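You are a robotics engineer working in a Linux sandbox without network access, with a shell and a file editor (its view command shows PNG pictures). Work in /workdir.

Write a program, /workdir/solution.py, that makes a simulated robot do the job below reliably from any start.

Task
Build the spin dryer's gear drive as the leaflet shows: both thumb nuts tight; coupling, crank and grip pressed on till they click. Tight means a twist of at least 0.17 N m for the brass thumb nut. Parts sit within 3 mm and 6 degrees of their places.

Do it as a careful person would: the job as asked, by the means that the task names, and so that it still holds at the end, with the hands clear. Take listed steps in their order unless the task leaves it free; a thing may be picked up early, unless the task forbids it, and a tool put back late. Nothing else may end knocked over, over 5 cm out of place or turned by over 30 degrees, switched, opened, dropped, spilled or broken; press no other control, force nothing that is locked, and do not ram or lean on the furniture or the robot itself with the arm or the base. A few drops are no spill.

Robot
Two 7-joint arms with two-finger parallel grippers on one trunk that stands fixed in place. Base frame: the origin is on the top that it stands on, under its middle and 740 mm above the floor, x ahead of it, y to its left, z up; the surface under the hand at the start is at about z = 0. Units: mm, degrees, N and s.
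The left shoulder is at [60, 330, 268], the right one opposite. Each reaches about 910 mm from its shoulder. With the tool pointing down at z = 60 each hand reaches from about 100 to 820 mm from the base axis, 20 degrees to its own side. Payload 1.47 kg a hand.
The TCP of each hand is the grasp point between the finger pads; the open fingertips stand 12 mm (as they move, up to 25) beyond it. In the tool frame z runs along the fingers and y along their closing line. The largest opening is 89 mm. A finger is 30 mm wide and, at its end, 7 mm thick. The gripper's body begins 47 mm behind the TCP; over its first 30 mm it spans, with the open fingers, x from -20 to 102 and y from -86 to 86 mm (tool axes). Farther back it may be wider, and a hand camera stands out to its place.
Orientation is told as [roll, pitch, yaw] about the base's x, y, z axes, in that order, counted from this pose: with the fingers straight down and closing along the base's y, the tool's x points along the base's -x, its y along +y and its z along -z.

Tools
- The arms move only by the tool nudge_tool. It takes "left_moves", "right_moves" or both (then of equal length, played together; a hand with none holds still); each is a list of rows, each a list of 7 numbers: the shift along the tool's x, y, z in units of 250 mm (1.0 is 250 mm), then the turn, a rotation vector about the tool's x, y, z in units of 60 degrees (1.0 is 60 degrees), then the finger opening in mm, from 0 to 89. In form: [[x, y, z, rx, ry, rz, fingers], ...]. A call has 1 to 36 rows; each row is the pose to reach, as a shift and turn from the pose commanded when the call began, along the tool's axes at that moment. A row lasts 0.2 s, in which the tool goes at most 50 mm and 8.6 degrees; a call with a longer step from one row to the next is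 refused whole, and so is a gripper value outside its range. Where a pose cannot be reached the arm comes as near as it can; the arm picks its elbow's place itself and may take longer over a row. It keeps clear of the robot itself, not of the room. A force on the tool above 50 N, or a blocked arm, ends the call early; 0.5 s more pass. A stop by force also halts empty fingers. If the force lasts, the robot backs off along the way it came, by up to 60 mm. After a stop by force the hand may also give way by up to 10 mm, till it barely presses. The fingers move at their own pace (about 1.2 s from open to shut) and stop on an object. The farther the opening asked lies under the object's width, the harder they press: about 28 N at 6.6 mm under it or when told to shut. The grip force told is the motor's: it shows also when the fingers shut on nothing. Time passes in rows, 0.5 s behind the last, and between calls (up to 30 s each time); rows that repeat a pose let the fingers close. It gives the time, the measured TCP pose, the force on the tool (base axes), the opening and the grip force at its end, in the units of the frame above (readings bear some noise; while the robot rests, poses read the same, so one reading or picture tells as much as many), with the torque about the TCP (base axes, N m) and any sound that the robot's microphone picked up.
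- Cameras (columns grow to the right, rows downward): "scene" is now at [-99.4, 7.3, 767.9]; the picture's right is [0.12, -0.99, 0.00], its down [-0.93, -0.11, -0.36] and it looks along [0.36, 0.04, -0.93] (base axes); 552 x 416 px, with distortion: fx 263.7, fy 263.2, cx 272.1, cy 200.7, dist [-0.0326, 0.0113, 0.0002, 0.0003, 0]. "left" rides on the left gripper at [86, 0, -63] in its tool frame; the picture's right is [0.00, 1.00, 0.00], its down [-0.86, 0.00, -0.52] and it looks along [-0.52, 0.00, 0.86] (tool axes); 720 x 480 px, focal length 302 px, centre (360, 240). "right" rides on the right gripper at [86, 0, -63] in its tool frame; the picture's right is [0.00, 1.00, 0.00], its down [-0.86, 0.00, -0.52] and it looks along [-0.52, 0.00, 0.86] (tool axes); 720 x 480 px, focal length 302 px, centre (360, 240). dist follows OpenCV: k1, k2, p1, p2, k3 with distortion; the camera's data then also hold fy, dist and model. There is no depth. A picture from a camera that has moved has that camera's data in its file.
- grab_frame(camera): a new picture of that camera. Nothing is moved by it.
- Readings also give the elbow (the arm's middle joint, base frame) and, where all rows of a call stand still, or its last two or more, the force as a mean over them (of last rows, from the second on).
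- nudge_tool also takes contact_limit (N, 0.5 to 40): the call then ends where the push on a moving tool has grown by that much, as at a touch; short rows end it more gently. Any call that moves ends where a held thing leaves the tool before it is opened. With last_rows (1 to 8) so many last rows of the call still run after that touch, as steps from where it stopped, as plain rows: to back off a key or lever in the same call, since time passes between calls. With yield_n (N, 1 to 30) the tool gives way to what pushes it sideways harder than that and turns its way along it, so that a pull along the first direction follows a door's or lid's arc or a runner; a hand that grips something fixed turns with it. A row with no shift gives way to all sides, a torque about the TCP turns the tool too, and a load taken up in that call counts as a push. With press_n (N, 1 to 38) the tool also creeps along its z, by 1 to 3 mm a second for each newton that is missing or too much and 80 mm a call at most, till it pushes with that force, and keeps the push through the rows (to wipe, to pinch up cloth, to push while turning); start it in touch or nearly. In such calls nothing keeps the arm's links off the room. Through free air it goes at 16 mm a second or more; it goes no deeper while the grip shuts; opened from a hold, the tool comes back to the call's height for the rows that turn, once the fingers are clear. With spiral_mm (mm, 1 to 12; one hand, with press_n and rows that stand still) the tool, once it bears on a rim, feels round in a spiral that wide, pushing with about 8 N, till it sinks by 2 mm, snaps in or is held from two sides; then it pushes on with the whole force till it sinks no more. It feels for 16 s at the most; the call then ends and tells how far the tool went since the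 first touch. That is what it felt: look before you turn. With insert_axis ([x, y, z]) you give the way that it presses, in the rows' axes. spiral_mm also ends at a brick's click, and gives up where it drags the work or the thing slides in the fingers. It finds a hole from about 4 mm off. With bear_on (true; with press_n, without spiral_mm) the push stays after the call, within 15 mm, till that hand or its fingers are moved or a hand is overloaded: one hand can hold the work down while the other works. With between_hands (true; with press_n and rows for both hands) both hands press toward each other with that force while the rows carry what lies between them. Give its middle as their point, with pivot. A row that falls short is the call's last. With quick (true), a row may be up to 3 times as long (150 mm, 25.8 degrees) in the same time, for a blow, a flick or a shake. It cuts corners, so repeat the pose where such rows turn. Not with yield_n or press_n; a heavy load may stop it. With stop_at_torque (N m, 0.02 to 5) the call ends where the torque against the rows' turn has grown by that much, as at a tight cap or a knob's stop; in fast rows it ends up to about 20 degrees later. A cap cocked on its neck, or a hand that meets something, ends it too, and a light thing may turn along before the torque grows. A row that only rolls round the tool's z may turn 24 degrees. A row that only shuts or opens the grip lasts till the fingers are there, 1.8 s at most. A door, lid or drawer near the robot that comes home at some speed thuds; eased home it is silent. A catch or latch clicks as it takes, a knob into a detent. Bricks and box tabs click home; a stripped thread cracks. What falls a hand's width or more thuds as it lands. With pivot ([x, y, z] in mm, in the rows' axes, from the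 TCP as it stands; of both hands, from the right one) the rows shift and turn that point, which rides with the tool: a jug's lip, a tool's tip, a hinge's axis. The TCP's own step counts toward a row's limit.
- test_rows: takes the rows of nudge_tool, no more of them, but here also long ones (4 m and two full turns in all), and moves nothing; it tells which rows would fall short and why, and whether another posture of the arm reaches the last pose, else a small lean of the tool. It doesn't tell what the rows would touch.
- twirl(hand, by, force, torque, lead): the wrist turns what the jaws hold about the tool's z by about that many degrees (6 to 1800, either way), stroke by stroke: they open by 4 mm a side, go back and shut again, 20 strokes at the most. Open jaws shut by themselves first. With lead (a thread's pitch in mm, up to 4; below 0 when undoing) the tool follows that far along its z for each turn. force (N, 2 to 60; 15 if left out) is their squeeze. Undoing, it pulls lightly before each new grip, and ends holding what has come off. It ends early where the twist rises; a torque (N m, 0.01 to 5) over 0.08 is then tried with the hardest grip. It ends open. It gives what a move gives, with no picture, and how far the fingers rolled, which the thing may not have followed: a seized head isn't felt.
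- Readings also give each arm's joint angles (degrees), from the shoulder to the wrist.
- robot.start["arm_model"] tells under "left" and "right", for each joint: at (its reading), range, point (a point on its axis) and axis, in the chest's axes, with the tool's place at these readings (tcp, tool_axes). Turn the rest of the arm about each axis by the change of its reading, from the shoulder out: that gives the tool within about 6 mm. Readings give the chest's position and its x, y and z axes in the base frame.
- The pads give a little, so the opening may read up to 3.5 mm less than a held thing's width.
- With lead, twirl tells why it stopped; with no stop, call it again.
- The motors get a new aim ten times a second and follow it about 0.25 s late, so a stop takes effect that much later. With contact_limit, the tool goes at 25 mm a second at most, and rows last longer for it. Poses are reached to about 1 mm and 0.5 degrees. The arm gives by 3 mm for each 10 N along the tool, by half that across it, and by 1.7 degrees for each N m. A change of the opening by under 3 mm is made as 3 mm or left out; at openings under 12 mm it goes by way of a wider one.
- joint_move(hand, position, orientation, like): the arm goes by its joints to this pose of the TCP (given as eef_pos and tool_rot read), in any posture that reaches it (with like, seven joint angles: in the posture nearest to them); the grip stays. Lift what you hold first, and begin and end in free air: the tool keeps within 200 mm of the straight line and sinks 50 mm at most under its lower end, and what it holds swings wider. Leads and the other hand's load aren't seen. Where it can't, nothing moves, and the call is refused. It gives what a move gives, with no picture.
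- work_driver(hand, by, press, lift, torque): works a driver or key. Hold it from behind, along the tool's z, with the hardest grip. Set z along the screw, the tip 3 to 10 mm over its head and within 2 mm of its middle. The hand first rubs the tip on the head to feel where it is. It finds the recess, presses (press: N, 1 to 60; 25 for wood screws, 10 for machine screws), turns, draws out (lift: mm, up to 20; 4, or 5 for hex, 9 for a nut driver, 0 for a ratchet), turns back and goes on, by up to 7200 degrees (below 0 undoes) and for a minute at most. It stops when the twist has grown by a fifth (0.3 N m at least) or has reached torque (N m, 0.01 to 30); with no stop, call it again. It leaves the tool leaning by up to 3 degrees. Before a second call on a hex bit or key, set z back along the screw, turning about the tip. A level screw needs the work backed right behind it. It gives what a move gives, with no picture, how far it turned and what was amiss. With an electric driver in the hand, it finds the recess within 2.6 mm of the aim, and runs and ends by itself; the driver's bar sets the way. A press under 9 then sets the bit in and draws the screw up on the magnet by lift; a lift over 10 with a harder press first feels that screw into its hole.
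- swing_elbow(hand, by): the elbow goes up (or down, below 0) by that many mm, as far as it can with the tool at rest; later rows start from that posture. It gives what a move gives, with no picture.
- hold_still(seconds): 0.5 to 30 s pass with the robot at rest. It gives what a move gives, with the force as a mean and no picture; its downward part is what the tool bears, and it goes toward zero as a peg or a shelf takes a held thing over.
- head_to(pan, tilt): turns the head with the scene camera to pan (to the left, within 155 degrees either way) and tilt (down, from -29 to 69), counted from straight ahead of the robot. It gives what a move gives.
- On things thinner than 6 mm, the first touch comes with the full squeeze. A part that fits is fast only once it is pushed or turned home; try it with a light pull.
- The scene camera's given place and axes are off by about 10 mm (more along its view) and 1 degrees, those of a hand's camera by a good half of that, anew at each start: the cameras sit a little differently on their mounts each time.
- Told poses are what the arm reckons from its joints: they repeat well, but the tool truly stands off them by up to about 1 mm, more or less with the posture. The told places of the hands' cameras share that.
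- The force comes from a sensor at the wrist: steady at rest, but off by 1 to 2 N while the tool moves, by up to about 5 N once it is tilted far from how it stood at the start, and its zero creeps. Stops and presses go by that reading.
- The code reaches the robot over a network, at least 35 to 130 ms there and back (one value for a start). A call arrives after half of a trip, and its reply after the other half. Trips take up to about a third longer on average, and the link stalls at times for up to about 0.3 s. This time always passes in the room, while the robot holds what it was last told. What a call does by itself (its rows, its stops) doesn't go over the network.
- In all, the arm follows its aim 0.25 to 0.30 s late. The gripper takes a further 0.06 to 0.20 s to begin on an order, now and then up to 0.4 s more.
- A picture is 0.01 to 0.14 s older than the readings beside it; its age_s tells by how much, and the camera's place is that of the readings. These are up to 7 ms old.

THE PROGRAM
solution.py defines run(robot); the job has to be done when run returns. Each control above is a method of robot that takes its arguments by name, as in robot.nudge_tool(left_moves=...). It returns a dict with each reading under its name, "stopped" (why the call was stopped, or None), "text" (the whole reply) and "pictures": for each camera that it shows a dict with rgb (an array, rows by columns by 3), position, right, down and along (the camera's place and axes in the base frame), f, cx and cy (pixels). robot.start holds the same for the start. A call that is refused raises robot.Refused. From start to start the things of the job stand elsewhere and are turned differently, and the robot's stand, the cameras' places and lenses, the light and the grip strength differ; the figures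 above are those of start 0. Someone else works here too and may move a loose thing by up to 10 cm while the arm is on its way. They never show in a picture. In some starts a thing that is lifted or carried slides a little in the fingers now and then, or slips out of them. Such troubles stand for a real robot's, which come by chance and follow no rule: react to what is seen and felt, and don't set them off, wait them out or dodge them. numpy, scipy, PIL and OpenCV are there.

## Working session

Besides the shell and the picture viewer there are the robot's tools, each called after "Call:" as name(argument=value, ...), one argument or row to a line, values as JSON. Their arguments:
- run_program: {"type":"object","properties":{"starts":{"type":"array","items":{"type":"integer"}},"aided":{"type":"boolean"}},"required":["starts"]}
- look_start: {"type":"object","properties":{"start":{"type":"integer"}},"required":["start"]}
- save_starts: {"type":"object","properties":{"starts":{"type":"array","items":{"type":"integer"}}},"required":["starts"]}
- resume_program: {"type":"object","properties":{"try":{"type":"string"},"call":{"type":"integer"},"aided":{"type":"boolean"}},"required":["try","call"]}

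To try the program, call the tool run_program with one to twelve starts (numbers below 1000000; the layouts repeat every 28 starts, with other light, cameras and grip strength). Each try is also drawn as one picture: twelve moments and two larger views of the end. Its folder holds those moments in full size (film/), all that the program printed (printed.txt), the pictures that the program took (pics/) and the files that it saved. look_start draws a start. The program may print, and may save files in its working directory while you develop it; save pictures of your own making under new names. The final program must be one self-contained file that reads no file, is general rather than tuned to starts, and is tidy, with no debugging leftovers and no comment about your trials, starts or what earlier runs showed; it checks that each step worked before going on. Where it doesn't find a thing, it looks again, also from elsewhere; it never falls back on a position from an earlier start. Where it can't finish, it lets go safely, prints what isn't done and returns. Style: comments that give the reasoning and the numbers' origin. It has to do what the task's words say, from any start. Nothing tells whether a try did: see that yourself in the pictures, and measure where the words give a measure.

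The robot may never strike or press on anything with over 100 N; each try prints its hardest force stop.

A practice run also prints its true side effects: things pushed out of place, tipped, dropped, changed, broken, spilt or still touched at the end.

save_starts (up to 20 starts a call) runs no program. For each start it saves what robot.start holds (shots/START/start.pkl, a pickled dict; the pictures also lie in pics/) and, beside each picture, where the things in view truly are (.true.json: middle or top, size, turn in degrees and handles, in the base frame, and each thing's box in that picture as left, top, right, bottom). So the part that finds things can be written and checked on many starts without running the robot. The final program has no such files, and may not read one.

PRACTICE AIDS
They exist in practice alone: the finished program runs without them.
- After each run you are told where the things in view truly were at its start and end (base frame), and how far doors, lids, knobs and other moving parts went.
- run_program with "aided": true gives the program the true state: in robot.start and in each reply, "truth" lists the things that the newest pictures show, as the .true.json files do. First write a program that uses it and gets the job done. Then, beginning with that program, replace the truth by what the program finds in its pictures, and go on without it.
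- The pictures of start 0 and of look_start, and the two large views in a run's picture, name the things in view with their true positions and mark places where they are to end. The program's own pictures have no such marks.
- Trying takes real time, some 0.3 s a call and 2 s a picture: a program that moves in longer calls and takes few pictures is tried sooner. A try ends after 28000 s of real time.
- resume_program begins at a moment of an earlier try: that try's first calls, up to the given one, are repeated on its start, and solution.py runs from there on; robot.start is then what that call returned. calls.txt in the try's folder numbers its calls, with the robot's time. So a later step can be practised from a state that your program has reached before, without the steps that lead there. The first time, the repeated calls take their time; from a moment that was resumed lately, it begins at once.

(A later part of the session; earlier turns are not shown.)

```bash
cd /workdir && cat src/b_things.py src/c_vision.py
```

```text
# ---------------------------------------------------------------------------------------------
# The things. Sizes were measured in close pictures; a part's origin is the middle of its foot
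# and its z is its axis as mounted.
# ---------------------------------------------------------------------------------------------

def teeth(n, z, phase=0.0):
    """The outline of a gear of module 1.5, with a tooth on x when phase is 0."""
    a = (np.arange(n)[:, None] + phase + [-0.3, -0.22, -0.08, 0.08, 0.22, 0.3]) * 2 * np.pi / n
    r = 0.75 * n + np.array([-1.9, 0, 1.5, 1.5, 0, -1.9])
    return np.c_[(r * np.cos(a)).ravel(), (r * np.sin(a)).ravel(), np.full(6 * n, float(z))]


def hexagon(r, z):
    return carry(turn(z=30), ring(r, z, n=6))


def oblong(x, y, z):
    return np.array([[-x, -y, z], [x, -y, z], [x, y, z], [-x, y, z]], float)


PLATE_TOP, PILLAR_TOP, STUD_TOP, STUD_X = 10.0, 44.6, 63.0, 88.0
PIN_X = {"yellow": -29.95, "white": 6.55, "pinion": 39.9}
PIN_TOP = {"yellow": 40.0, "white": 44.4, "pinion": 35.9}
PINS = Body(solids=[lathe([(2.82, 10), (2.82, PIN_TOP[k] - 1), (1.8, PIN_TOP[k])], PIN_X[k], 0, 16) for k in PIN_X])
FITTINGS = Body(
    solids=[lathe([(3.63, 10), (3.63, 12.4), (2.2, 13.2)], x, y, 16)
            for x in (-70, 70) for y in (-29.1, 29.1)]
    + PINS.solids
    + [drum(7.9, PLATE_TOP, PILLAR_TOP, x) for x in (-STUD_X, STUD_X)]
    + [lathe([(2.9, PILLAR_TOP), (2.9, STUD_TOP - 1), (1.9, STUD_TOP)], x, 0, 16)
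       for x in (-STUD_X, STUD_X)],
    cores=[box((-104.3, 104.3), (-39.26, 39.26), (0, PLATE_TOP))])
# The plate's bevelled rim shows as a double line: good for finding the base, not for measuring it.
BASE = Body(FITTINGS.solids, [oblong(104.3, 39.26, PLATE_TOP)], FITTINGS.lumps[-1:])

REST = Body(cores=[box((x - 7, x + 7), (-27, 27), (0, 14)) for x in (-60, 60)] + [box((-60, 60), (-5, 5), (0, 8))])


class Kind:
    """What is known of one kind of part.

    tint: the ranges of its colour against the top (see tints).
    tilts: the turns about its x in which it can come to rest, the usual one first.
    hold: its width between the pads, the lowest that the fingers may go on it, and its top there.
    spare_holds: more such, each with its x, that only serve to carry it.
    rights: the tilt from which it safely tips upright, well under that at which it would balance on its rim.
    pitch: the turn from one of its teeth to the next.
    mark: the piece of it that a later part has to mate with, and that piece's pitch.
    """

    def __init__(self, name, body, tint, tilts, hold=None, pitch=0, mark=None, round=True, spare_holds=(), rights=0):
        self.name, self.body, self.tint, self.hold, self.spare_holds = name, body, tint, hold, spare_holds
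        self.pitch, self.mark, self.round, self.rights = pitch, mark, round, rights
        # Without teeth, dogs and flats, it looks the same however it is turned on its pin.
        self.plain = Body(solids=[lump for lump in body.solids if len(lump) > 32], cores=body.lumps)
        self.two_ended = 180 in tilts  # whether it is easily taken to be the other way up
        self.rests = [shift(z=-carry(turn(x=a), body.points)[:, 2].min()) @ turn(x=a) for a in tilts]


# The yellow gear's tip. Like the crank's hole, it has a flat towards x.
HEX = Body(solids=[np.vstack([hexagon(5.75, 52), hexagon(5.75, 60.4), hexagon(4.3, 62)])],
           rims=[hexagon(5.75, 60.4), hexagon(4.3, 62)])
PLANK = box((-103, 103), (-16, 16), (0, 7))
HOLES = Body(rims=[ring(r, z, x) for r, x in ((3.2, -STUD_X), (7.1, PIN_X["yellow"]), (5.05, PIN_X["pinion"]), (3.2, STUD_X))
                   for z in (0, 7)], cores=[PLANK])  # the bridge's
CRANK_ARM = 61.0
BLACK = (-9, -0.45), (-0.02, 0.45), (-0.08, 0.08)
PALE = (-0.6, 9), (0.13, 0.55), (-0.08, 0.08)
KINDS = {
    "base": Kind("base", BASE, ((-9, 0.2), (-9, -0.2), (-0.2, 0.2)), [0], round=False),
    "pinion": Kind(
        "red pinion",
        Body(solids=[drum(6.3, 8.2, 32.3), drum(4.75, 32.3, 47), lathe([(3.5, 47), (3.5, 55), (2.5, 56)])],
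             rims=[teeth(12, 8.2), teeth(12, 0)], cores=[drum(10, 0, 8.2)]),
        ((-9, 9), (0.4, 9), (-9, -0.12)), [0, 98.5], (12.6, 14, 32), 30,
        (Body(rims=[teeth(12, 8.2), teeth(12, 0)], cores=[drum(8, 0, 8.2), drum(6.3, 8.2, 32.3)]), 30),
        spare_holds=[(12.6, 8.2, 32, 0), (20.7, 0, 8.2, 0)], rights=17),
    "white": Kind(
        "white double gear",
        Body(solids=[drum(6.2, 20.5, 32)], rims=[teeth(32, 8.2), teeth(32, 0), teeth(12, 20.5), ring(3.0, 32)],
             cores=[drum(25, 0, 8.2), drum(9, 8.2, 20.5)]),
        PALE, [0, 129], (12.4, 21.5, 32), 11.25, (Body(rims=[teeth(12, 20.5)], cores=[drum(6.2, 20.5, 32)]), 30),
        spare_holds=[(51, 0, 8.2, 0)], rights=47),
    "spacer": Kind(
        "black spacer", Body(solids=[drum(9, 0, 12.8)], rims=[ring(9, 12.8), ring(3.8, 12.8), ring(3.8, 0)]),
        BLACK, [0, 90], (18, 3, 12.8)),
    "yellow": Kind(
        "yellow crank gear",
        Body(solids=[drum(10, 8, 20.5), drum(6.9, 20.5, 52), *HEX.solids],
             rims=[teeth(36, 8, 0.5), teeth(36, 0, 0.5), *HEX.rims], cores=[drum(28, 0, 8)]),
        ((-9, 9), (0.65, 9), (0.15, 9)), [0, 113.4], (13.8, 30, 52), 10, (HEX, 60),
        spare_holds=[(57, 0, 8, 0)], rights=38),
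    "bridge": Kind(
        "silver bridge plate",
        Body(solids=[PLANK], rims=[oblong(103, 16, 7), oblong(103, 16, 0), *HOLES.rims]),
        PALE, [0], (32, -3, 7), round=False, spare_holds=[(32, -3, 7, x) for x in (-55, -22, 22, 55)], rights=50),
    "nut": Kind(
        "brass thumb nut",
        Body(solids=[drum(12.4, 5, 13), drum(6, 0, 5)],
             rims=[ring(12.4, 13), ring(2.9, 13), ring(12.4, 5), ring(6, 0), ring(2.9, 0)]),
        ((-9, 9), (0.6, 9), (0.03, 9)), [0, 90, 180], (24.8, 3, 13)),
    "coupling": Kind(
        "green coupling",
        Body(solids=[drum(10.85, 0, 11.2)]
             + [carry(turn(z=a), box((5.2, 10.4), (-2.15, 2.15), (11.2, 16))) for a in (0, 120, 240)],
             rims=[ring(4.6, 0)]),
        ((-9, 9), (-0.3, 0.45), (0.17, 9)), [0, 90, 180], (21.7, 3, 11), 120),
    "crank": Kind(
        "grey crank",
        Body(solids=[drum(12, 0, 12.2), drum(8.8, 0, 12.1, 61), box((5, 61), (-6.3, 6.3), (0.4, 10.3)),
                     lathe([(3.95, 12.1), (3.95, 36.5), (3, 37.5)], 61)], rims=[hexagon(5.9, 12.2), hexagon(5.9, 0)]),
        ((-1.4, 9), (0.07, 0.45), (-0.08, 0.08)), [0], (24, 3, 12), round=False,
        spare_holds=[(7.9, 14, 36, CRANK_ARM)]),  # its pin, by which it is stood up
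    "grip": Kind(
        "black crank grip",
        Body(solids=[lathe([(10.95, 0), (10.95, 34.8), (7.9, 37.9)])], rims=[ring(4.5, 0)]),
        BLACK, [90, 0, 180], (21.9, 15, 34), spare_holds=[(21.9, 2, 20, 0)]),
}
ORDER = ("pinion", "white", "spacer", "yellow", "bridge", "nut", "nut", "coupling", "crank", "grip")  # the leaflet's
CRANK_WEB = (29, 0.4, 10.3)  # x and the two faces of the web between hub and boss
KINDS["bridge"].plain = HOLES  # its bevelled rim shows about a pixel off
KINDS["bridge"].rests.insert(0, shift(z=14))  # on its rest
# On its side the crank lies on hub and boss, whose radii differ by 3.2 mm.
KINDS["crank"].rests[:0] = [shift(z=12) @ turn(y=3) @ turn(x=side) for side in (-90, 90)]


def fingertip(opening):
    """How far the tips stand beyond the TCP: the fingers swing on links 55 mm long."""
    return np.sqrt(55 ** 2 - (35.465 - (88.8 - min(opening, 88.8)) / 2) ** 2) - 29.48


def fingers(opening):
    """Both fingers in the tool frame: blade, pad and rib, and the knuckles that hide them."""
    def slab(half, corner, ys, end):
        a = np.radians([0, 30, 60, 90])
        side = np.vstack([np.c_[half - corner + corner * np.cos(a), end - corner + corner * np.sin(a)],
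                          [half, -54.5]])
        return np.array([[s * x, y, z] for x, z in side for s in (1, -1) for y in ys])

    def both(lumps):
        return [(v + [0, opening / 2, fingertip(opening)]) * [1, s, 1] for v in lumps for s in (1, -1)]

    return Body(solids=both([slab(15.93, 3.91, (2.08, 6.93), 0), slab(14.61, 2.69, (0.08, 2.08), -1.33),
                             box((-7.82, 7.82), (2.08, 13.91), (-54.5, -11.56))]),
                cores=both([box((-18, 18), (-3, 34), (-77.5, -39.5))]), matt=True)


# ---------------------------------------------------------------------------------------------
# Matching bodies to pictures by their edges
# ---------------------------------------------------------------------------------------------

def told_pose(picture):
    T = shift(*picture["position"])
    T[:3, :3] = Rotation.from_matrix(np.array([picture[k] for k in ("right", "down", "along")]).T).as_matrix()
    return T


class View:
    """One picture, taken from pose."""

    def __init__(self, picture, pose, hiding=()):
        self.rgb = picture["rgb"]
        self.image = cv2.GaussianBlur(self.rgb.astype(np.float32), (0, 0), 0.6)
        self.pose = pose
        self.eye = self.pose[:3, 3]
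        self.f = np.array([picture["f"], picture.get("fy", picture["f"])])
        self.centre = np.array([picture["cx"], picture["cy"]]) - 0.5  # pixel middles are whole
        self.dist = picture.get("dist")
        self.size = np.array(self.rgb.shape[1::-1])
        self.hiding = list(hiding)  # (body, pose) of what the hand itself puts into the picture

    def project(self, points):
        C = (points - self.eye) @ self.pose[:3, :3]
        p = C[..., :2] / np.maximum(C[..., 2:], 1.0)
        if self.dist is not None:
            r2 = np.minimum((p * p).sum(-1, keepdims=True), 2.5)
            p = p * (1 + self.dist[0] * r2 + self.dist[1] * r2 ** 2)
        return p * self.f + self.centre

    def shows(self, pixels, border=3):
        return ((pixels > border) & (pixels < self.size - 1 - border)).all(-1)

    def colours(self, pixels):
        p = pixels.astype(np.float32)
        return cv2.remap(self.image, p[..., 0], p[..., 1], cv2.INTER_LINEAR,
                         borderMode=cv2.BORDER_REPLICATE)

    def contour(self, body, T, others=(), step=2.0):
        """Points on the body's visible edges, about step pixels apart, with their image normals."""
        starts, ends = [], []
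        for k, lump in enumerate(body.solids + body.rims):
            if k < len(body.solids):
                flat = self.project(carry(T, lump)).astype(np.float32)
                lump = lump[cv2.convexHull(flat, returnPoints=False)[:, 0]]
            starts.append(lump)
            ends.append(np.roll(lump, -1, 0))
        A, B = np.vstack(starts), np.vstack(ends)
        along = self.project(carry(T, B)) - self.project(carry(T, A))
        length = norm(along, axis=1) + 1e-9
        run = np.r_[0, np.cumsum(np.minimum(length, 1000))]
        at = np.arange(step / 2, run[-1], step)
        k = np.searchsorted(run, at) - 1
        own = A[k] + (B - A)[k] * ((at - run[k]) / np.diff(run)[k])[:, None]
        normals = (along[:, ::-1] * [1, -1] / length[:, None])[k]
        points = carry(T, own)
        seen = self.shows(self.project(points))
        eye = carry(inv(T), self.eye)
        seen[seen] = ~body.hides(eye, 2 * own[seen] - eye if body.matt else own[seen], -0.12)
        for other, U in self.hiding + list(others):
            back = inv(U)
            seen[seen] = ~other.hides(carry(back, self.eye), carry(back, points[seen]), 0.7)
        return points[seen], normals[seen]

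    def edges(self, pixels, normals, reach):
        """The offset of the strongest near edge along each normal, and its strength from 0 to 1."""
        t = np.arange(-reach - 1, reach + 1.01, 0.5)
        line = pixels[:, None] + t[None, :, None] * normals[:, None]
        sideways = normals[:, None, ::-1] * [-1, 1]
        profile = sum(self.colours(line + s * sideways) for s in (-0.8, 0, 0.8)) / 3
        g = norm(profile[:, 2:] - profile[:, :-2], axis=2)
        t = t[2:-2]
        peak = (g[:, 1:-1] >= g[:, :-2]) & (g[:, 1:-1] > g[:, 2:])
        k = np.argmax(peak * g[:, 1:-1] * np.exp(-(t / reach) ** 2), axis=1)
        a, b, c = (g[np.arange(len(g)), k + i] for i in range(3))
        offset = t[k] + 0.25 * (a - c) / np.minimum(a - 2 * b + c, -1e-6)
        return offset, np.where(peak.any(1), np.clip(b / 12, 0, 1), 0)  # 12 grey levels: beyond grain

    def agreement(self, body, T, others):
        """For points on the body's visible edges, from 0 to 1: how well the picture bears them out."""
        points, normals = self.contour(body, T, others)
        if len(points) < 10:
            return np.zeros(1)
        offset, strength = self.edges(self.project(points), normals, 2.0)
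        return strength * np.exp(-(offset / 0.8) ** 2)

    def match(self, body, T, others=()):
        return float(self.agreement(body, T, others).mean())

    def support(self, body, T, others=()):
        """The same by length instead of by share, beyond what chance gives."""
        return float((self.agreement(body, T, others) - 0.15).sum())

    def misfit(self, group, others, width, nudges):
        """For points on the edges of a group: how each small motion moves them, where the picture has them, how clearly."""
        found = [self.contour(b, U, [*others, *group[:k], *group[k + 1:]]) for k, (b, U) in enumerate(group)]
        points, normals = (np.vstack(column) for column in zip(*found))
        if not len(points):
            return np.zeros((0, len(nudges))), [], []
        pixels = self.project(points)
        moves = [((self.project(carry(nudge, points)) - pixels) * normals).sum(1) for nudge in nudges]
        return np.transpose(moves), *self.edges(pixels, normals, width)

    def fit(self, body, T, sigma, frame=None, others=(), riders=(), reach=6, also=()):
        """The pose near T in which the body's edges lie on those in this picture, and in the views also.

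        sigma tells how far it may be shifted and turned along the axes of frame (0: not at all).
        others stand in the way, riders move with it, and reach is the first search width in pixels.
        """
        frame = shift(*T[:3, 3]) if frame is None else frame
        sigma = np.array(sigma, float)
        free = np.nonzero(sigma)[0]
        x = np.zeros(6)

        def motion(x):
            return frame @ shift(*x[:3]) @ turn(*x[3:]) @ inv(frame)

        for width in [w for w in (30, 25, 20, 15, 10, 6, 4, 3, 2, 1.5, 1.5) if w <= reach]:
            now = motion(x)
            group = [(b, now @ U) for b, U in [(body, T), *riders]]
            nudges = [motion(x + 0.01 * np.eye(6)[k]) @ inv(now) for k in free]
            found = [view.misfit(group, others, width, nudges) for view in (self, *also)]
            moves, offset, strength = (np.concatenate(column) for column in zip(*found))
            J = moves / 0.01
            step = np.zeros(len(free))
            for power in (1, 1, 1, 2, 2, 2):  # edges that don't agree count less and less
                w = strength / (1 + ((offset - J @ step) / (width / 4)) ** 2) ** power
                step = np.linalg.solve(J.T @ (J * w[:, None]) + np.diag(sigma[free] ** -2),
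                                       J.T @ (w * offset) - x[free] / sigma[free] ** 2)
            x[free] += step
        return motion(x) @ T

    def outline(self, body, T):
        """The body's convex lumps as polygons in the picture."""
        return [cv2.convexHull(self.project(carry(T, v)).astype(np.float32))[:, 0] for v in body.lumps]

    def cover(self, things):
        """The pixels that these (body, pose) take up."""
        polygons = [p for body, T in things for p in self.outline(body, T)]
        return filled(polygons, self.size) > 0

    def at_height(self, pixel, z):
        """Where a pixel's line of sight passes that height (for the hand cameras: no distortion)."""
        ray = (pixel - self.centre) / self.f @ self.pose[:3, :2].T + self.pose[:3, 2]
        return self.eye + ray * (z - self.eye[2]) / np.minimum(ray[..., 2:], -1e-3)


def filled(polygons, size):
    mask = np.zeros(size[::-1], np.uint8)
    for p in polygons:
        cv2.fillConvexPoly(mask, np.clip(p * 16, -1e6, 1e6).round().astype(np.int32), 1, shift=4)
    return mask


def disc(width):
    return cv2.getStructuringElement(cv2.MORPH_ELLIPSE, (width, width))
```

```bash
cd /workdir && cat src/h_handling.py
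```

```text
# ---------------------------------------------------------------------------------------------
# Taking parts up and setting them down
# ---------------------------------------------------------------------------------------------

def rest_for(kind, G):
    """How a part held at G is let go: upright, or so that it tips upright, or else on its side with the hand on top."""
    back, lean = -G[:3, 2], 180 - tilt(G)
    if lean < 72:  # beyond that the wrist would meet the top
        return np.eye(4)
    if lean < 72 + kind.rights:
        T = turn(z=heading(back)) @ turn(y=-min(lean - 55, kind.rights)) @ turn(z=-heading(back))
        return shift(z=-carry(T, kind.body.points)[:, 2].min()) @ T
    sides = [T for T in kind.rests if 10 < tilt(T) < 170]
    if kind.round:
        return sides[0] @ turn(z=90 - heading(back))
    return max(sides, key=lambda T: T[2, :3] @ back)


def finger_corners(width):
    """The middles of the fingers' corners, which are rounded by 4 mm."""
    return box((-12, 12), (-width / 2 - 7, width / 2 + 7), fingertip(width) - np.array([4, 50]))


def hovering(rest, G, width):
    """That pose, raised as far as the fingers at G need to stay off the top."""
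    return shift(z=max(0, 5.5 - carry(rest @ G, finger_corners(width))[:, 2].min())) @ rest


def grasps(part, lay, width, low, top, at=0.0, leans=(0, -25, 25, -45, 45)):
    """For a hold on a part that lies so: its width, the tool poses in the part's frame, and their drawbacks."""
    round, holds, drawbacks = part.kind.round or at == CRANK_ARM, [], []
    if tilt(lay) < 10:
        ways = itertools.product(range(0, 360, 15 if round else 180), leans)
    else:  # the fingers are to close about level
        sides = (0, 180) if abs(lay[2, 1]) < 0.75 else ()
        if round:
            sides = range(0, 360, 15) if tilt(lay) > 170 else heading(lay[2]) + np.array([0, 180])
        ways = [(side, heading((lay @ turn(z=side))[2, [2, 0]]) + lean)
                for side in sides for lean in range(-70, 71, 7)]
    tip, bulk = fingertip(width), hand_balls(width + 16)
    bulk = bulk[bulk[:, 3] > 15]
    slides = box(np.arange(-20, 21), [0], np.arange(-10, 30, 0.5) - tip)
    corners = slides[:, None] + finger_corners(width)
    axis = np.linspace([at, 0, low], [at, 0, top], 40)
    axis = axis[part.body.distance(axis + [0, width / 2 - 1.5, 0]) < 0]  # not the nut's neck
    # A part much shorter than a finger is wide can only be turned over if it is let go a little above the top.
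    stubby = part.kind.round and top < 15 and tilt(lay) > 10
    for side, lean in ways:
        F = shift(at, 0, (low + top) / 2) @ turn(z=side) @ turn(y=lean) @ TOOL_DOWN
        rest = rest_for(part.kind, F)
        # Slide the fingers in their plane till the pads cover the most of the hold's length.
        own, lying, resting = (carry(T @ F, corners)[..., 2].min(1) for T in (np.eye(4), lay, rest))
        drop = np.maximum(5.5 - resting, 0)
        free = (lying >= 5.5) & (drop <= 7 * stubby)
        if not stubby and (tilt(rest) < 10 or part.kind.pitch or at):  # keep off the gear or the crank's arm
            free &= own > low + 3.99
        x, _, z = np.moveaxis(carry(inv(F), axis) - slides[:, None], -1, 0)
        cover = ((abs(x) < 12) & (z < tip - 2) & (z > tip - 45)).mean(1) * free
        k = np.argmax(cover - 0.005 * abs(slides[:, 0]) - 0.03 * drop)
        off_top = all((carry(T @ F @ shift(*slides[k]), bulk[:, :3])[:, 2] > bulk[:, 3] + 3).all()
                      for T in (lay, shift(z=drop[k]) @ rest))
        # Beside the white gear, the spacer has to be held by the pads' edge.
        for aside in (0, -7, 7) if part.key == "spacer" and lean == 0 else (0,):
            if cover[k] > 0.2 and off_top:
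                holds.append(F @ shift(*slides[k]) @ shift(aside))
                still_tilted = min(tilt(rest) / 5, 16) * (tilt(lay) < 170)
                drawbacks.append(6 * (1 - cover[k]) + min(abs(wrap(lean)), 60) / 30 + still_tilted + drop[k] / 3)
    return width, np.reshape(holds, (-1, 4, 4)), np.array(drawbacks)


def endwise_grasps(part, lay):
    """The same with the fingers closing along a lying part's axis; they serve to lay it down elsewhere."""
    x, low, top = CRANK_WEB if part.key == "crank" else (0, 0, part.body.points[:, 2].max())
    width, holds = top - low, []
    for side, lean in itertools.product((-90, 90), (0, -20, 20, -40, 40)):
        G = shift(x, 0, (low + top) / 2) @ turn(z=heading(lay[2]) + lean) @ turn(y=-90) @ turn(z=side)
        to_top = (carry(lay @ G, finger_corners(width))[:, 2].min() - 5.5) / -(lay @ G)[2, 2]
        holds.append(G @ shift(z=min(to_top, 10 - fingertip(width))))
    return width, np.array(holds), np.array([18, 20, 20, 22, 22] * 2)


def all_grasps(part, cramped):
    """Every family of grasps for a part as it lies; where it is cramped, also with the pads' edges."""
    kind, families = part.kind, []
    spare = kind.spare_holds if cramped or part.fallen or part.key == "crank" else ()
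    floor = carry(part.pose, part.body.points)[:, 2].min()  # a fallen part may lie on something flat
    for lay in [part.pose] + [shift(z=-floor) @ part.pose] * bool(part.fallen and floor > 3):
        families += [grasps(part, lay, *hold) for hold in (kind.hold, *spare)]
        if cramped and tilt(lay) < 10:
            families.append(grasps(part, lay, *kind.hold, leans=(-12, 12, -35, 35, -55, 55)))
        if abs(tilt(lay) - 90) < (15 if kind.mark else 45):
            families.append(endwise_grasps(part, lay))
    return [(width, holds @ shift(aside), drawbacks + abs(aside) / 2)
            for width, holds, drawbacks in families if len(holds) for aside in ((0, -6, 6, -11, 11) if cramped else (0,))]


def touch_points(part, way):
    """Points on top of a part, from just short of its middle to 10 mm along that way, where it is as high."""
    middles = np.array([(lump.min(0) + lump.max(0)) / 2 for lump in part.body.lumps])
    middle = carry(part.pose, middles[norm(middles - part.body.middle, axis=1).argmin()])
    plumbs = [middle + ahead * way / norm(way) + box([0], [0], np.arange(60)) for ahead in (-3, 0, 10)]
    tops = [top for plumb in plumbs for top in plumb[part.body.distance(carry(inv(part.pose), plumb)) < 0][-1:]]
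    return [top for top in tops if top[2] >= tops[0][2] - 1]


def touches(point):
    """Tool poses in which the shut fingertips touch a point from above; a leaning hand does so with its lower edge."""
    poses, tips = [], box((-12, 12), (-3.5, 3.5), [fingertip(0) - 4])
    for a, lean, roll in itertools.product(range(0, 360, 20), (0, 20, 35, 50), (0, 90, 180, 270)):
        T = turn(z=a) @ turn(y=lean) @ turn(z=roll) @ TOOL_DOWN
        corners = carry(T, tips)
        poses.append(shift(*point + [0, 0, 4] - corners[corners[:, 2] < corners[:, 2].min() + 1].mean(0)) @ T)
    return poses


def mouth_agrees(view, T):
    """1 if the grip's end that faces the camera bears its pose out, -1 if not: only its foot has a dark hole."""
    eye, length = carry(inv(T), view.eye), KINDS["grip"].body.points[:, 2].max()
    end = np.clip(eye[2], 0, length)
    hole, face = (view.colours(view.project(carry(T, [ring(r, end + z) for z in range(-3, 4)]))).mean(2) for r in (2, 6.5))
    # The hole is under a quarter as bright as the face round it, but from a glancing angle its lit wall shows.
    dark = (np.median(hole, 1) < np.percentile(face, 25, axis=1) / 2).any()
    if abs(eye[2] - end) < (0.2 if dark else 0.4) * norm(eye):
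        return 0
    return 1 if dark == (end == 0) else -1


def true_spin(view, kind, T, others):
    """Turn a toothed part about its axis till its teeth fit the picture."""
    fits = [view.fit(kind.body, T @ turn(z=a), [1, 1, 0, 0, 0, 4], others=others, reach=3)
            for a in np.arange(0, kind.pitch - 1, min(kind.pitch / 3, 12))]
    return max(fits, key=lambda U: view.match(kind.body, U, others))


def true_holes(view, T, others):
    """Shift the bridge till its holes fit the picture: along its length, either way round, and onto or off its rest."""
    body, fits = KINDS["bridge"].body, []
    heights = {round(T[2, 3], 1), *(rest[2, 3] for rest in KINDS["bridge"].rests if tilt(T) < 1)}
    for z, aside in itertools.product(heights, (0, -12, 12)):
        side = view.fit(body, shift(z=z - T[2, 3]) @ T @ shift(y=aside), [3, 3, 0, 0, 0, 4], others=others, reach=10)
        U = max((side @ shift(x) @ turn(z=a) for x in range(-100, 101) for a in (0, 180)),
                key=lambda U: view.support(HOLES, U, others))
        fits.append(view.fit(body, U, [2, 1, 0, 0, 0, 1], others=others, reach=4))
    return max(fits, key=lambda U: view.support(HOLES, U, others))


class Handler(Lookout):
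    THERE = 0.33  # the least share of its edges by which a part is known again from close by

    def come_over(self, arm, goal):
        self.travel(arm, goal, self.RISE)
        arm.clear_z = arm.pose[2, 3]

    def leave(self, arm):
        """Rise from the work; an empty hand lets go of whatever it is shut on."""
        if arm.clear_z is not None:
            if not arm.load and arm.asked == 0:
                arm.set_fingers(arm.opening + 8)
            arm.line(above(arm.pose, max(arm.clear_z - arm.pose[2, 3], 0)), mm=15)
            arm.clear_z = None
        self.feel_load(arm)

    def feel_load(self, arm):
        if arm.load and arm.opening < 3:
            part, arm.load = arm.load[0], None
            part.lose(arm.pose[:3, 3], fallen=True)
            raise Trouble(f"the {part.kind.name} slipped out of the fingers")

    def doubt(self, part):
        """Have a part looked for anew; after several false sightings the search goes on instead of starting over."""
        circled = part.circled if len(part.trail) > 2 else []
        self.mirages.append((part.key, part.pose[:3, 3]))
        part.lose(part.pose[:3, 3])
        part.circled = circled

    def find_again(self, view, part, first):
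        """Measure a part anew, at first from above and then from between the fingers; if it isn't there, it is lost."""
        others, middle = self.things([part]), shift(*carry(part.pose, part.body.middle))
        # A sighting from afar can be off by a centimetre, and long sides fit anywhere along their length.
        offsets = [(0, 0, 0), *ring(9, 0, n=8)] if first and part.key != "bridge" else [(0, 0, 0)]

        def merit(T):
            return view.support(part.body, T, others) * (1 + 0.6 * mouth_agrees(view, T) if part.key == "grip" else 1)

        def fitted(guess):
            T = max((view.fit(part.body, shift(*offset) @ guess, [3, 3, 0, 0, 0, 4], middle, others, reach=10 if first else 6)
                     for offset in offsets), key=merit)
            return true_spin(view, part.kind, T, others) if part.kind.pitch else T

        T = fitted(part.pose)
        if first and part.kind.two_ended and (part.fallen or part.key == "grip"):
            # From some sides its ends look alike, so all close looks vote on them.
            U = fitted(part.body.flipped(part.pose, 1))
            part.axis_votes += merit(T) * T[:3, 2] + 0.96 * merit(U) * U[:3, 2]
            T = max(T, U, key=lambda one: one[:3, 2] @ part.axis_votes)
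        if part.key == "bridge" and first:
            T = true_holes(view, T, others)
        # Between the fingers it lies in their shadow. The bridge's straight sides would fit anywhere along it.
        marks = HOLES if part.key == "bridge" else part.body
        if view.match(marks, T, others) < self.THERE * (1 if first and marks is not HOLES else 0.65):
            self.doubt(part)
            raise Trouble(f"the {part.kind.name} is not where it was")
        self.settle(part, T)

    def reach_for(self, arm, part, goal, opening, looks=2):
        """Bring the hand to goal by a part, corrected by a look from above and one from there."""
        arm.set_fingers(opening)
        self.come_over(arm, goal)
        for k in range(looks):
            before = part.pose
            self.find_again(arm.look(), part, first=k == 0)
            idle_spin = heading((inv(part.pose) @ before)[:, 0]) if part.kind.round else 0
            change = part.pose @ turn(z=idle_spin) @ inv(before)
            if norm(turn_of(change)) > 12 or norm((change @ goal - goal)[:2, 3]) > 15:
                raise Trouble(f"the {part.kind.name} lies otherwise than it seemed")
            goal = change @ goal
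            arm.go(goal, mm=5, contact_limit=8)
        return goal

    def take(self, arm, part, G, width, opening):
        goal = self.reach_for(arm, part, part.pose @ G, opening)
        arm.set_fingers(0)
        if not -3.5 < arm.opening - width < 2:  # the pads give a little
            raise Blocked(f"the fingers missed the {part.kind.name}")
        # Shutting has pushed the part to the middle between the pads.
        T = arm.pose @ shift(y=-(inv(arm.pose) @ goal)[1, 3]) @ inv(arm.pose) @ part.pose
        view = arm.look()
        T = view.fit(part.body, T, [1, 1, 0, 0, 0, 2], shift(*arm.pose[:3, 3]), self.things([part]), reach=4)
        arm.load, part.lay, part.attempts, part.trail = (part, inv(view.tool) @ T), T, 0, []
        part.lose(T[:3, 3])
        arm.line(above(arm.pose, 12), mm=3, contact_limit=15)  # ten times the heaviest part's weight
        self.feel_load(arm)
        if arm.stopped:
            arm.load, part.fallen = None, True
            raise Blocked(f"the {part.kind.name} is caught")
        self.leave(arm)

    def regard_load(self, arm, view):
        """Measure how the part sits in the fingers, for it may have slid or swung between the pads.

        One picture can't tell a shift along the line of sight, so only a shift by its weight is allowed.
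        """
        part, held = arm.load
        pads = framed(turn(z=heading(view.tool[:, 1]) - 90), view.tool @ shift(z=15))

        def fitted(down, swing):
            guess = pads @ shift(z=-down) @ turn(y=swing) @ inv(pads) @ view.tool @ held
            T = view.fit(part.body, guess, [0, 0.2, 2, 0, 5 * bool(swing), 0], pads, reach=4)
            return view.match(part.body, T) - 0.08 * bool(down) - 0.08 * bool(swing), T

        T = max((fitted(down, swing) for down in (0, -6, -3, 3, 6, 9, 12) for swing in (0, -14, -7, -2, 2, 7, 14)),
                key=lambda one: one[0])[1]
        arm.load = part, inv(view.tool) @ T
        return T

    def spots(self, part, sides):
        """Poses on the top, free all round and in easy reach of these arms."""
        cells = self.room.cells[::6, ::6].reshape(-1, 3) + [0, 0, 8]
        low = np.min([body.distance(carry(inv(T), cells)) for body, T in self.things([part])], axis=0)
        tall = np.min([self.room.distance(cells), 2 * self.room.inside(self.room.edges, cells)]
                      + [body.distance(cells) for body, _ in STAND], axis=0)
        here = part.last_place if part.pose is None else part.pose[:3, 3]
        way = sum(norm((cells - end)[:, :2], axis=1) for end in (here, self.base.pose[:3, 3]))
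        worth = np.minimum(low - min(part.body.radius, 40), 50) + np.minimum(tall, 140) / 2 - way / 25
        for at in part.stations[1:]:  # if it has been moved in vain, other places get their turn
            worth -= 25 * (norm(cells - at, axis=1) < 70)
        for side in sides:
            worth -= np.maximum(abs(norm((cells - SHOULDER[side])[:, :2], axis=1) - 470) - 150, 0)
            worth -= 100 * self.cut_off(side, swing_to(side, cells))
        poses = []
        for _ in range(4):
            best = cells[np.argmax(worth)]
            worth[norm(cells - best, axis=1) < 90] = -np.inf
            poses += [shift(*best[:2]) @ turn(z=a) @ shift(*-part.body.middle[:2]) for a in range(0, 360, 36)]
        bulk = part.body.filling(200)
        return np.array([T for T in poses if self.room.distance(carry(T, bulk)).min() > 25
                         and gap(part.body, T, self.things([part]) + STAND) > 10] or poses)

    def next_holds(self, part, rest, side):
        """A width and a few tool poses by which a part that rests so would best be taken next."""
        if tilt(rest) < 10:
            width, holds, _ = grasps(part, rest, *part.kind.hold, leans=[0])
        else:
            families = [grasps(part, rest, *hold) for hold in (part.kind.hold, *part.kind.spare_holds)]
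            width, holds, drawbacks = min(families, key=lambda family: family[2].min(initial=99))
            holds = holds[drawbacks < drawbacks.min() + 5]
        return width, holds[::max(1, len(holds) // 5)]

    def set_down(self, arm, fit_side):
        """Set the load down where the arm of fit_side can take it better."""
        part, held = arm.load
        rest, spots = rest_for(part.kind, inv(held)), self.spots(part, {arm.side, fit_side})
        places, lay = spots @ rest, rest if tilt(rest) > 60 else np.eye(4)
        width, holds = self.next_holds(part, lay, fit_side)
        onward = self.rate(fit_side, [T @ lay @ G for T in spots for G in holds], width + 16).reshape(len(spots), -1).max(1)
        worth = self.rate(arm.side, [hovering(T, inv(held), arm.opening) @ inv(held) for T in places], arm.opening + 16)
        if worth.max() <= 0:
            raise Trouble(f"there is no place for the {part.kind.name}")
        merit = np.minimum(worth, onward.clip(0, 16)) + worth / 10 - norm((places - self.base.pose)[:, :2, 3], axis=1) / 150
        self.put(arm, places[np.argmax(np.where(worth > 0, merit, -np.inf))])

    def put(self, arm, place):
        """Lower the load till it touches. If it then tips, or sat otherwise than thought, it has to be looked for."""
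        part = arm.load[0]

        def goal(up=0):
            return shift(z=up) @ hovering(place, inv(arm.load[1]), arm.opening) @ inv(arm.load[1])

        self.come_over(arm, goal())
        for up, speed, force in (20, 5, 6), (6, 4, 6), (-8, 1.5, 3):
            arm.line(goal(up), mm=speed, degrees=4, contact_limit=force)
            self.feel_load(arm)
            if arm.stopped:
                break
            if up == 20:
                self.regard_load(arm, arm.look())
        part.pose, part.trail, part.stations = place, [], part.stations + [place[:3, 3]]
        if abs((arm.pose - goal())[2, 3]) > 4 or 5 < tilt(place) < 60:
            part.lose(place[:3, 3], fallen=True)
        arm.load = None
        arm.set_fingers(arm.opening + 16)
        self.leave(arm)

    def ways_out(self, part):
        """The three least crowded ways for a part to slide, each with its crowding."""
        bulk, things = carry(part.pose, part.body.filling(150)), self.things([part]) + STAND

        def crowding(way):
            gaps = np.min([body.distance(carry(inv(T), bulk + way)) for body, T in things], axis=0)
            return np.exp(-np.minimum(gaps, self.room.distance(bulk + way) - 20).clip(-10) / np.array([[3], [15]])).mean(1)

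        ways = ring(35, 0, n=24)
        costs = [crowding(way)[1] + sum(crowding(way * share)[0] for share in (0.25, 0.5, 0.75, 1)) for way in ways]
        if part.kind.round and abs(tilt(part.pose) - 90) < 15:  # it rolls, and the fingertips soon run off it
            ways *= 0.4
        return [(ways[k], costs[k]) for k in np.argsort(costs)[:3]]

    def drag(self, part):
        """Slide a part that no hand can get round out into the open, under the shut fingertips."""
        ways = self.ways_out(part)
        for top in touch_points(part, ways[0][0]):
            goals = touches(top)
            choices = [(min(worth, 10) / cost * -T[2, 2], side, T, way) for way, cost in ways for side in self.arms
                       for T, worth in zip(goals, np.minimum(*(self.rate(side, shift(*end) @ goals, 0, [part])
                                                               for end in (0 * way, way))))]
            merit, side, goal, way = max(choices, key=lambda choice: choice[0])
            if merit > 0:
                break
        else:
            self.shunned.clear()
            self.doubt(part)
            raise Trouble(f"no hand can get at the {part.kind.name}")
        arm = self.arms[side]
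        self.reach_for(arm, part, above(goal, 14), 0, looks=1)
        arm.line(above(arm.pose, -20), mm=1.5, contact_limit=2)
        # The fingertips hold better on a part than the part does on the top, where it slides at a third of the push.
        arm.play([shift(*way * share) @ arm.pose for share in np.linspace(0, 1, 12)], press_n=3)
        part.lose(top + way, fallen=True)
        self.leave(arm)
```

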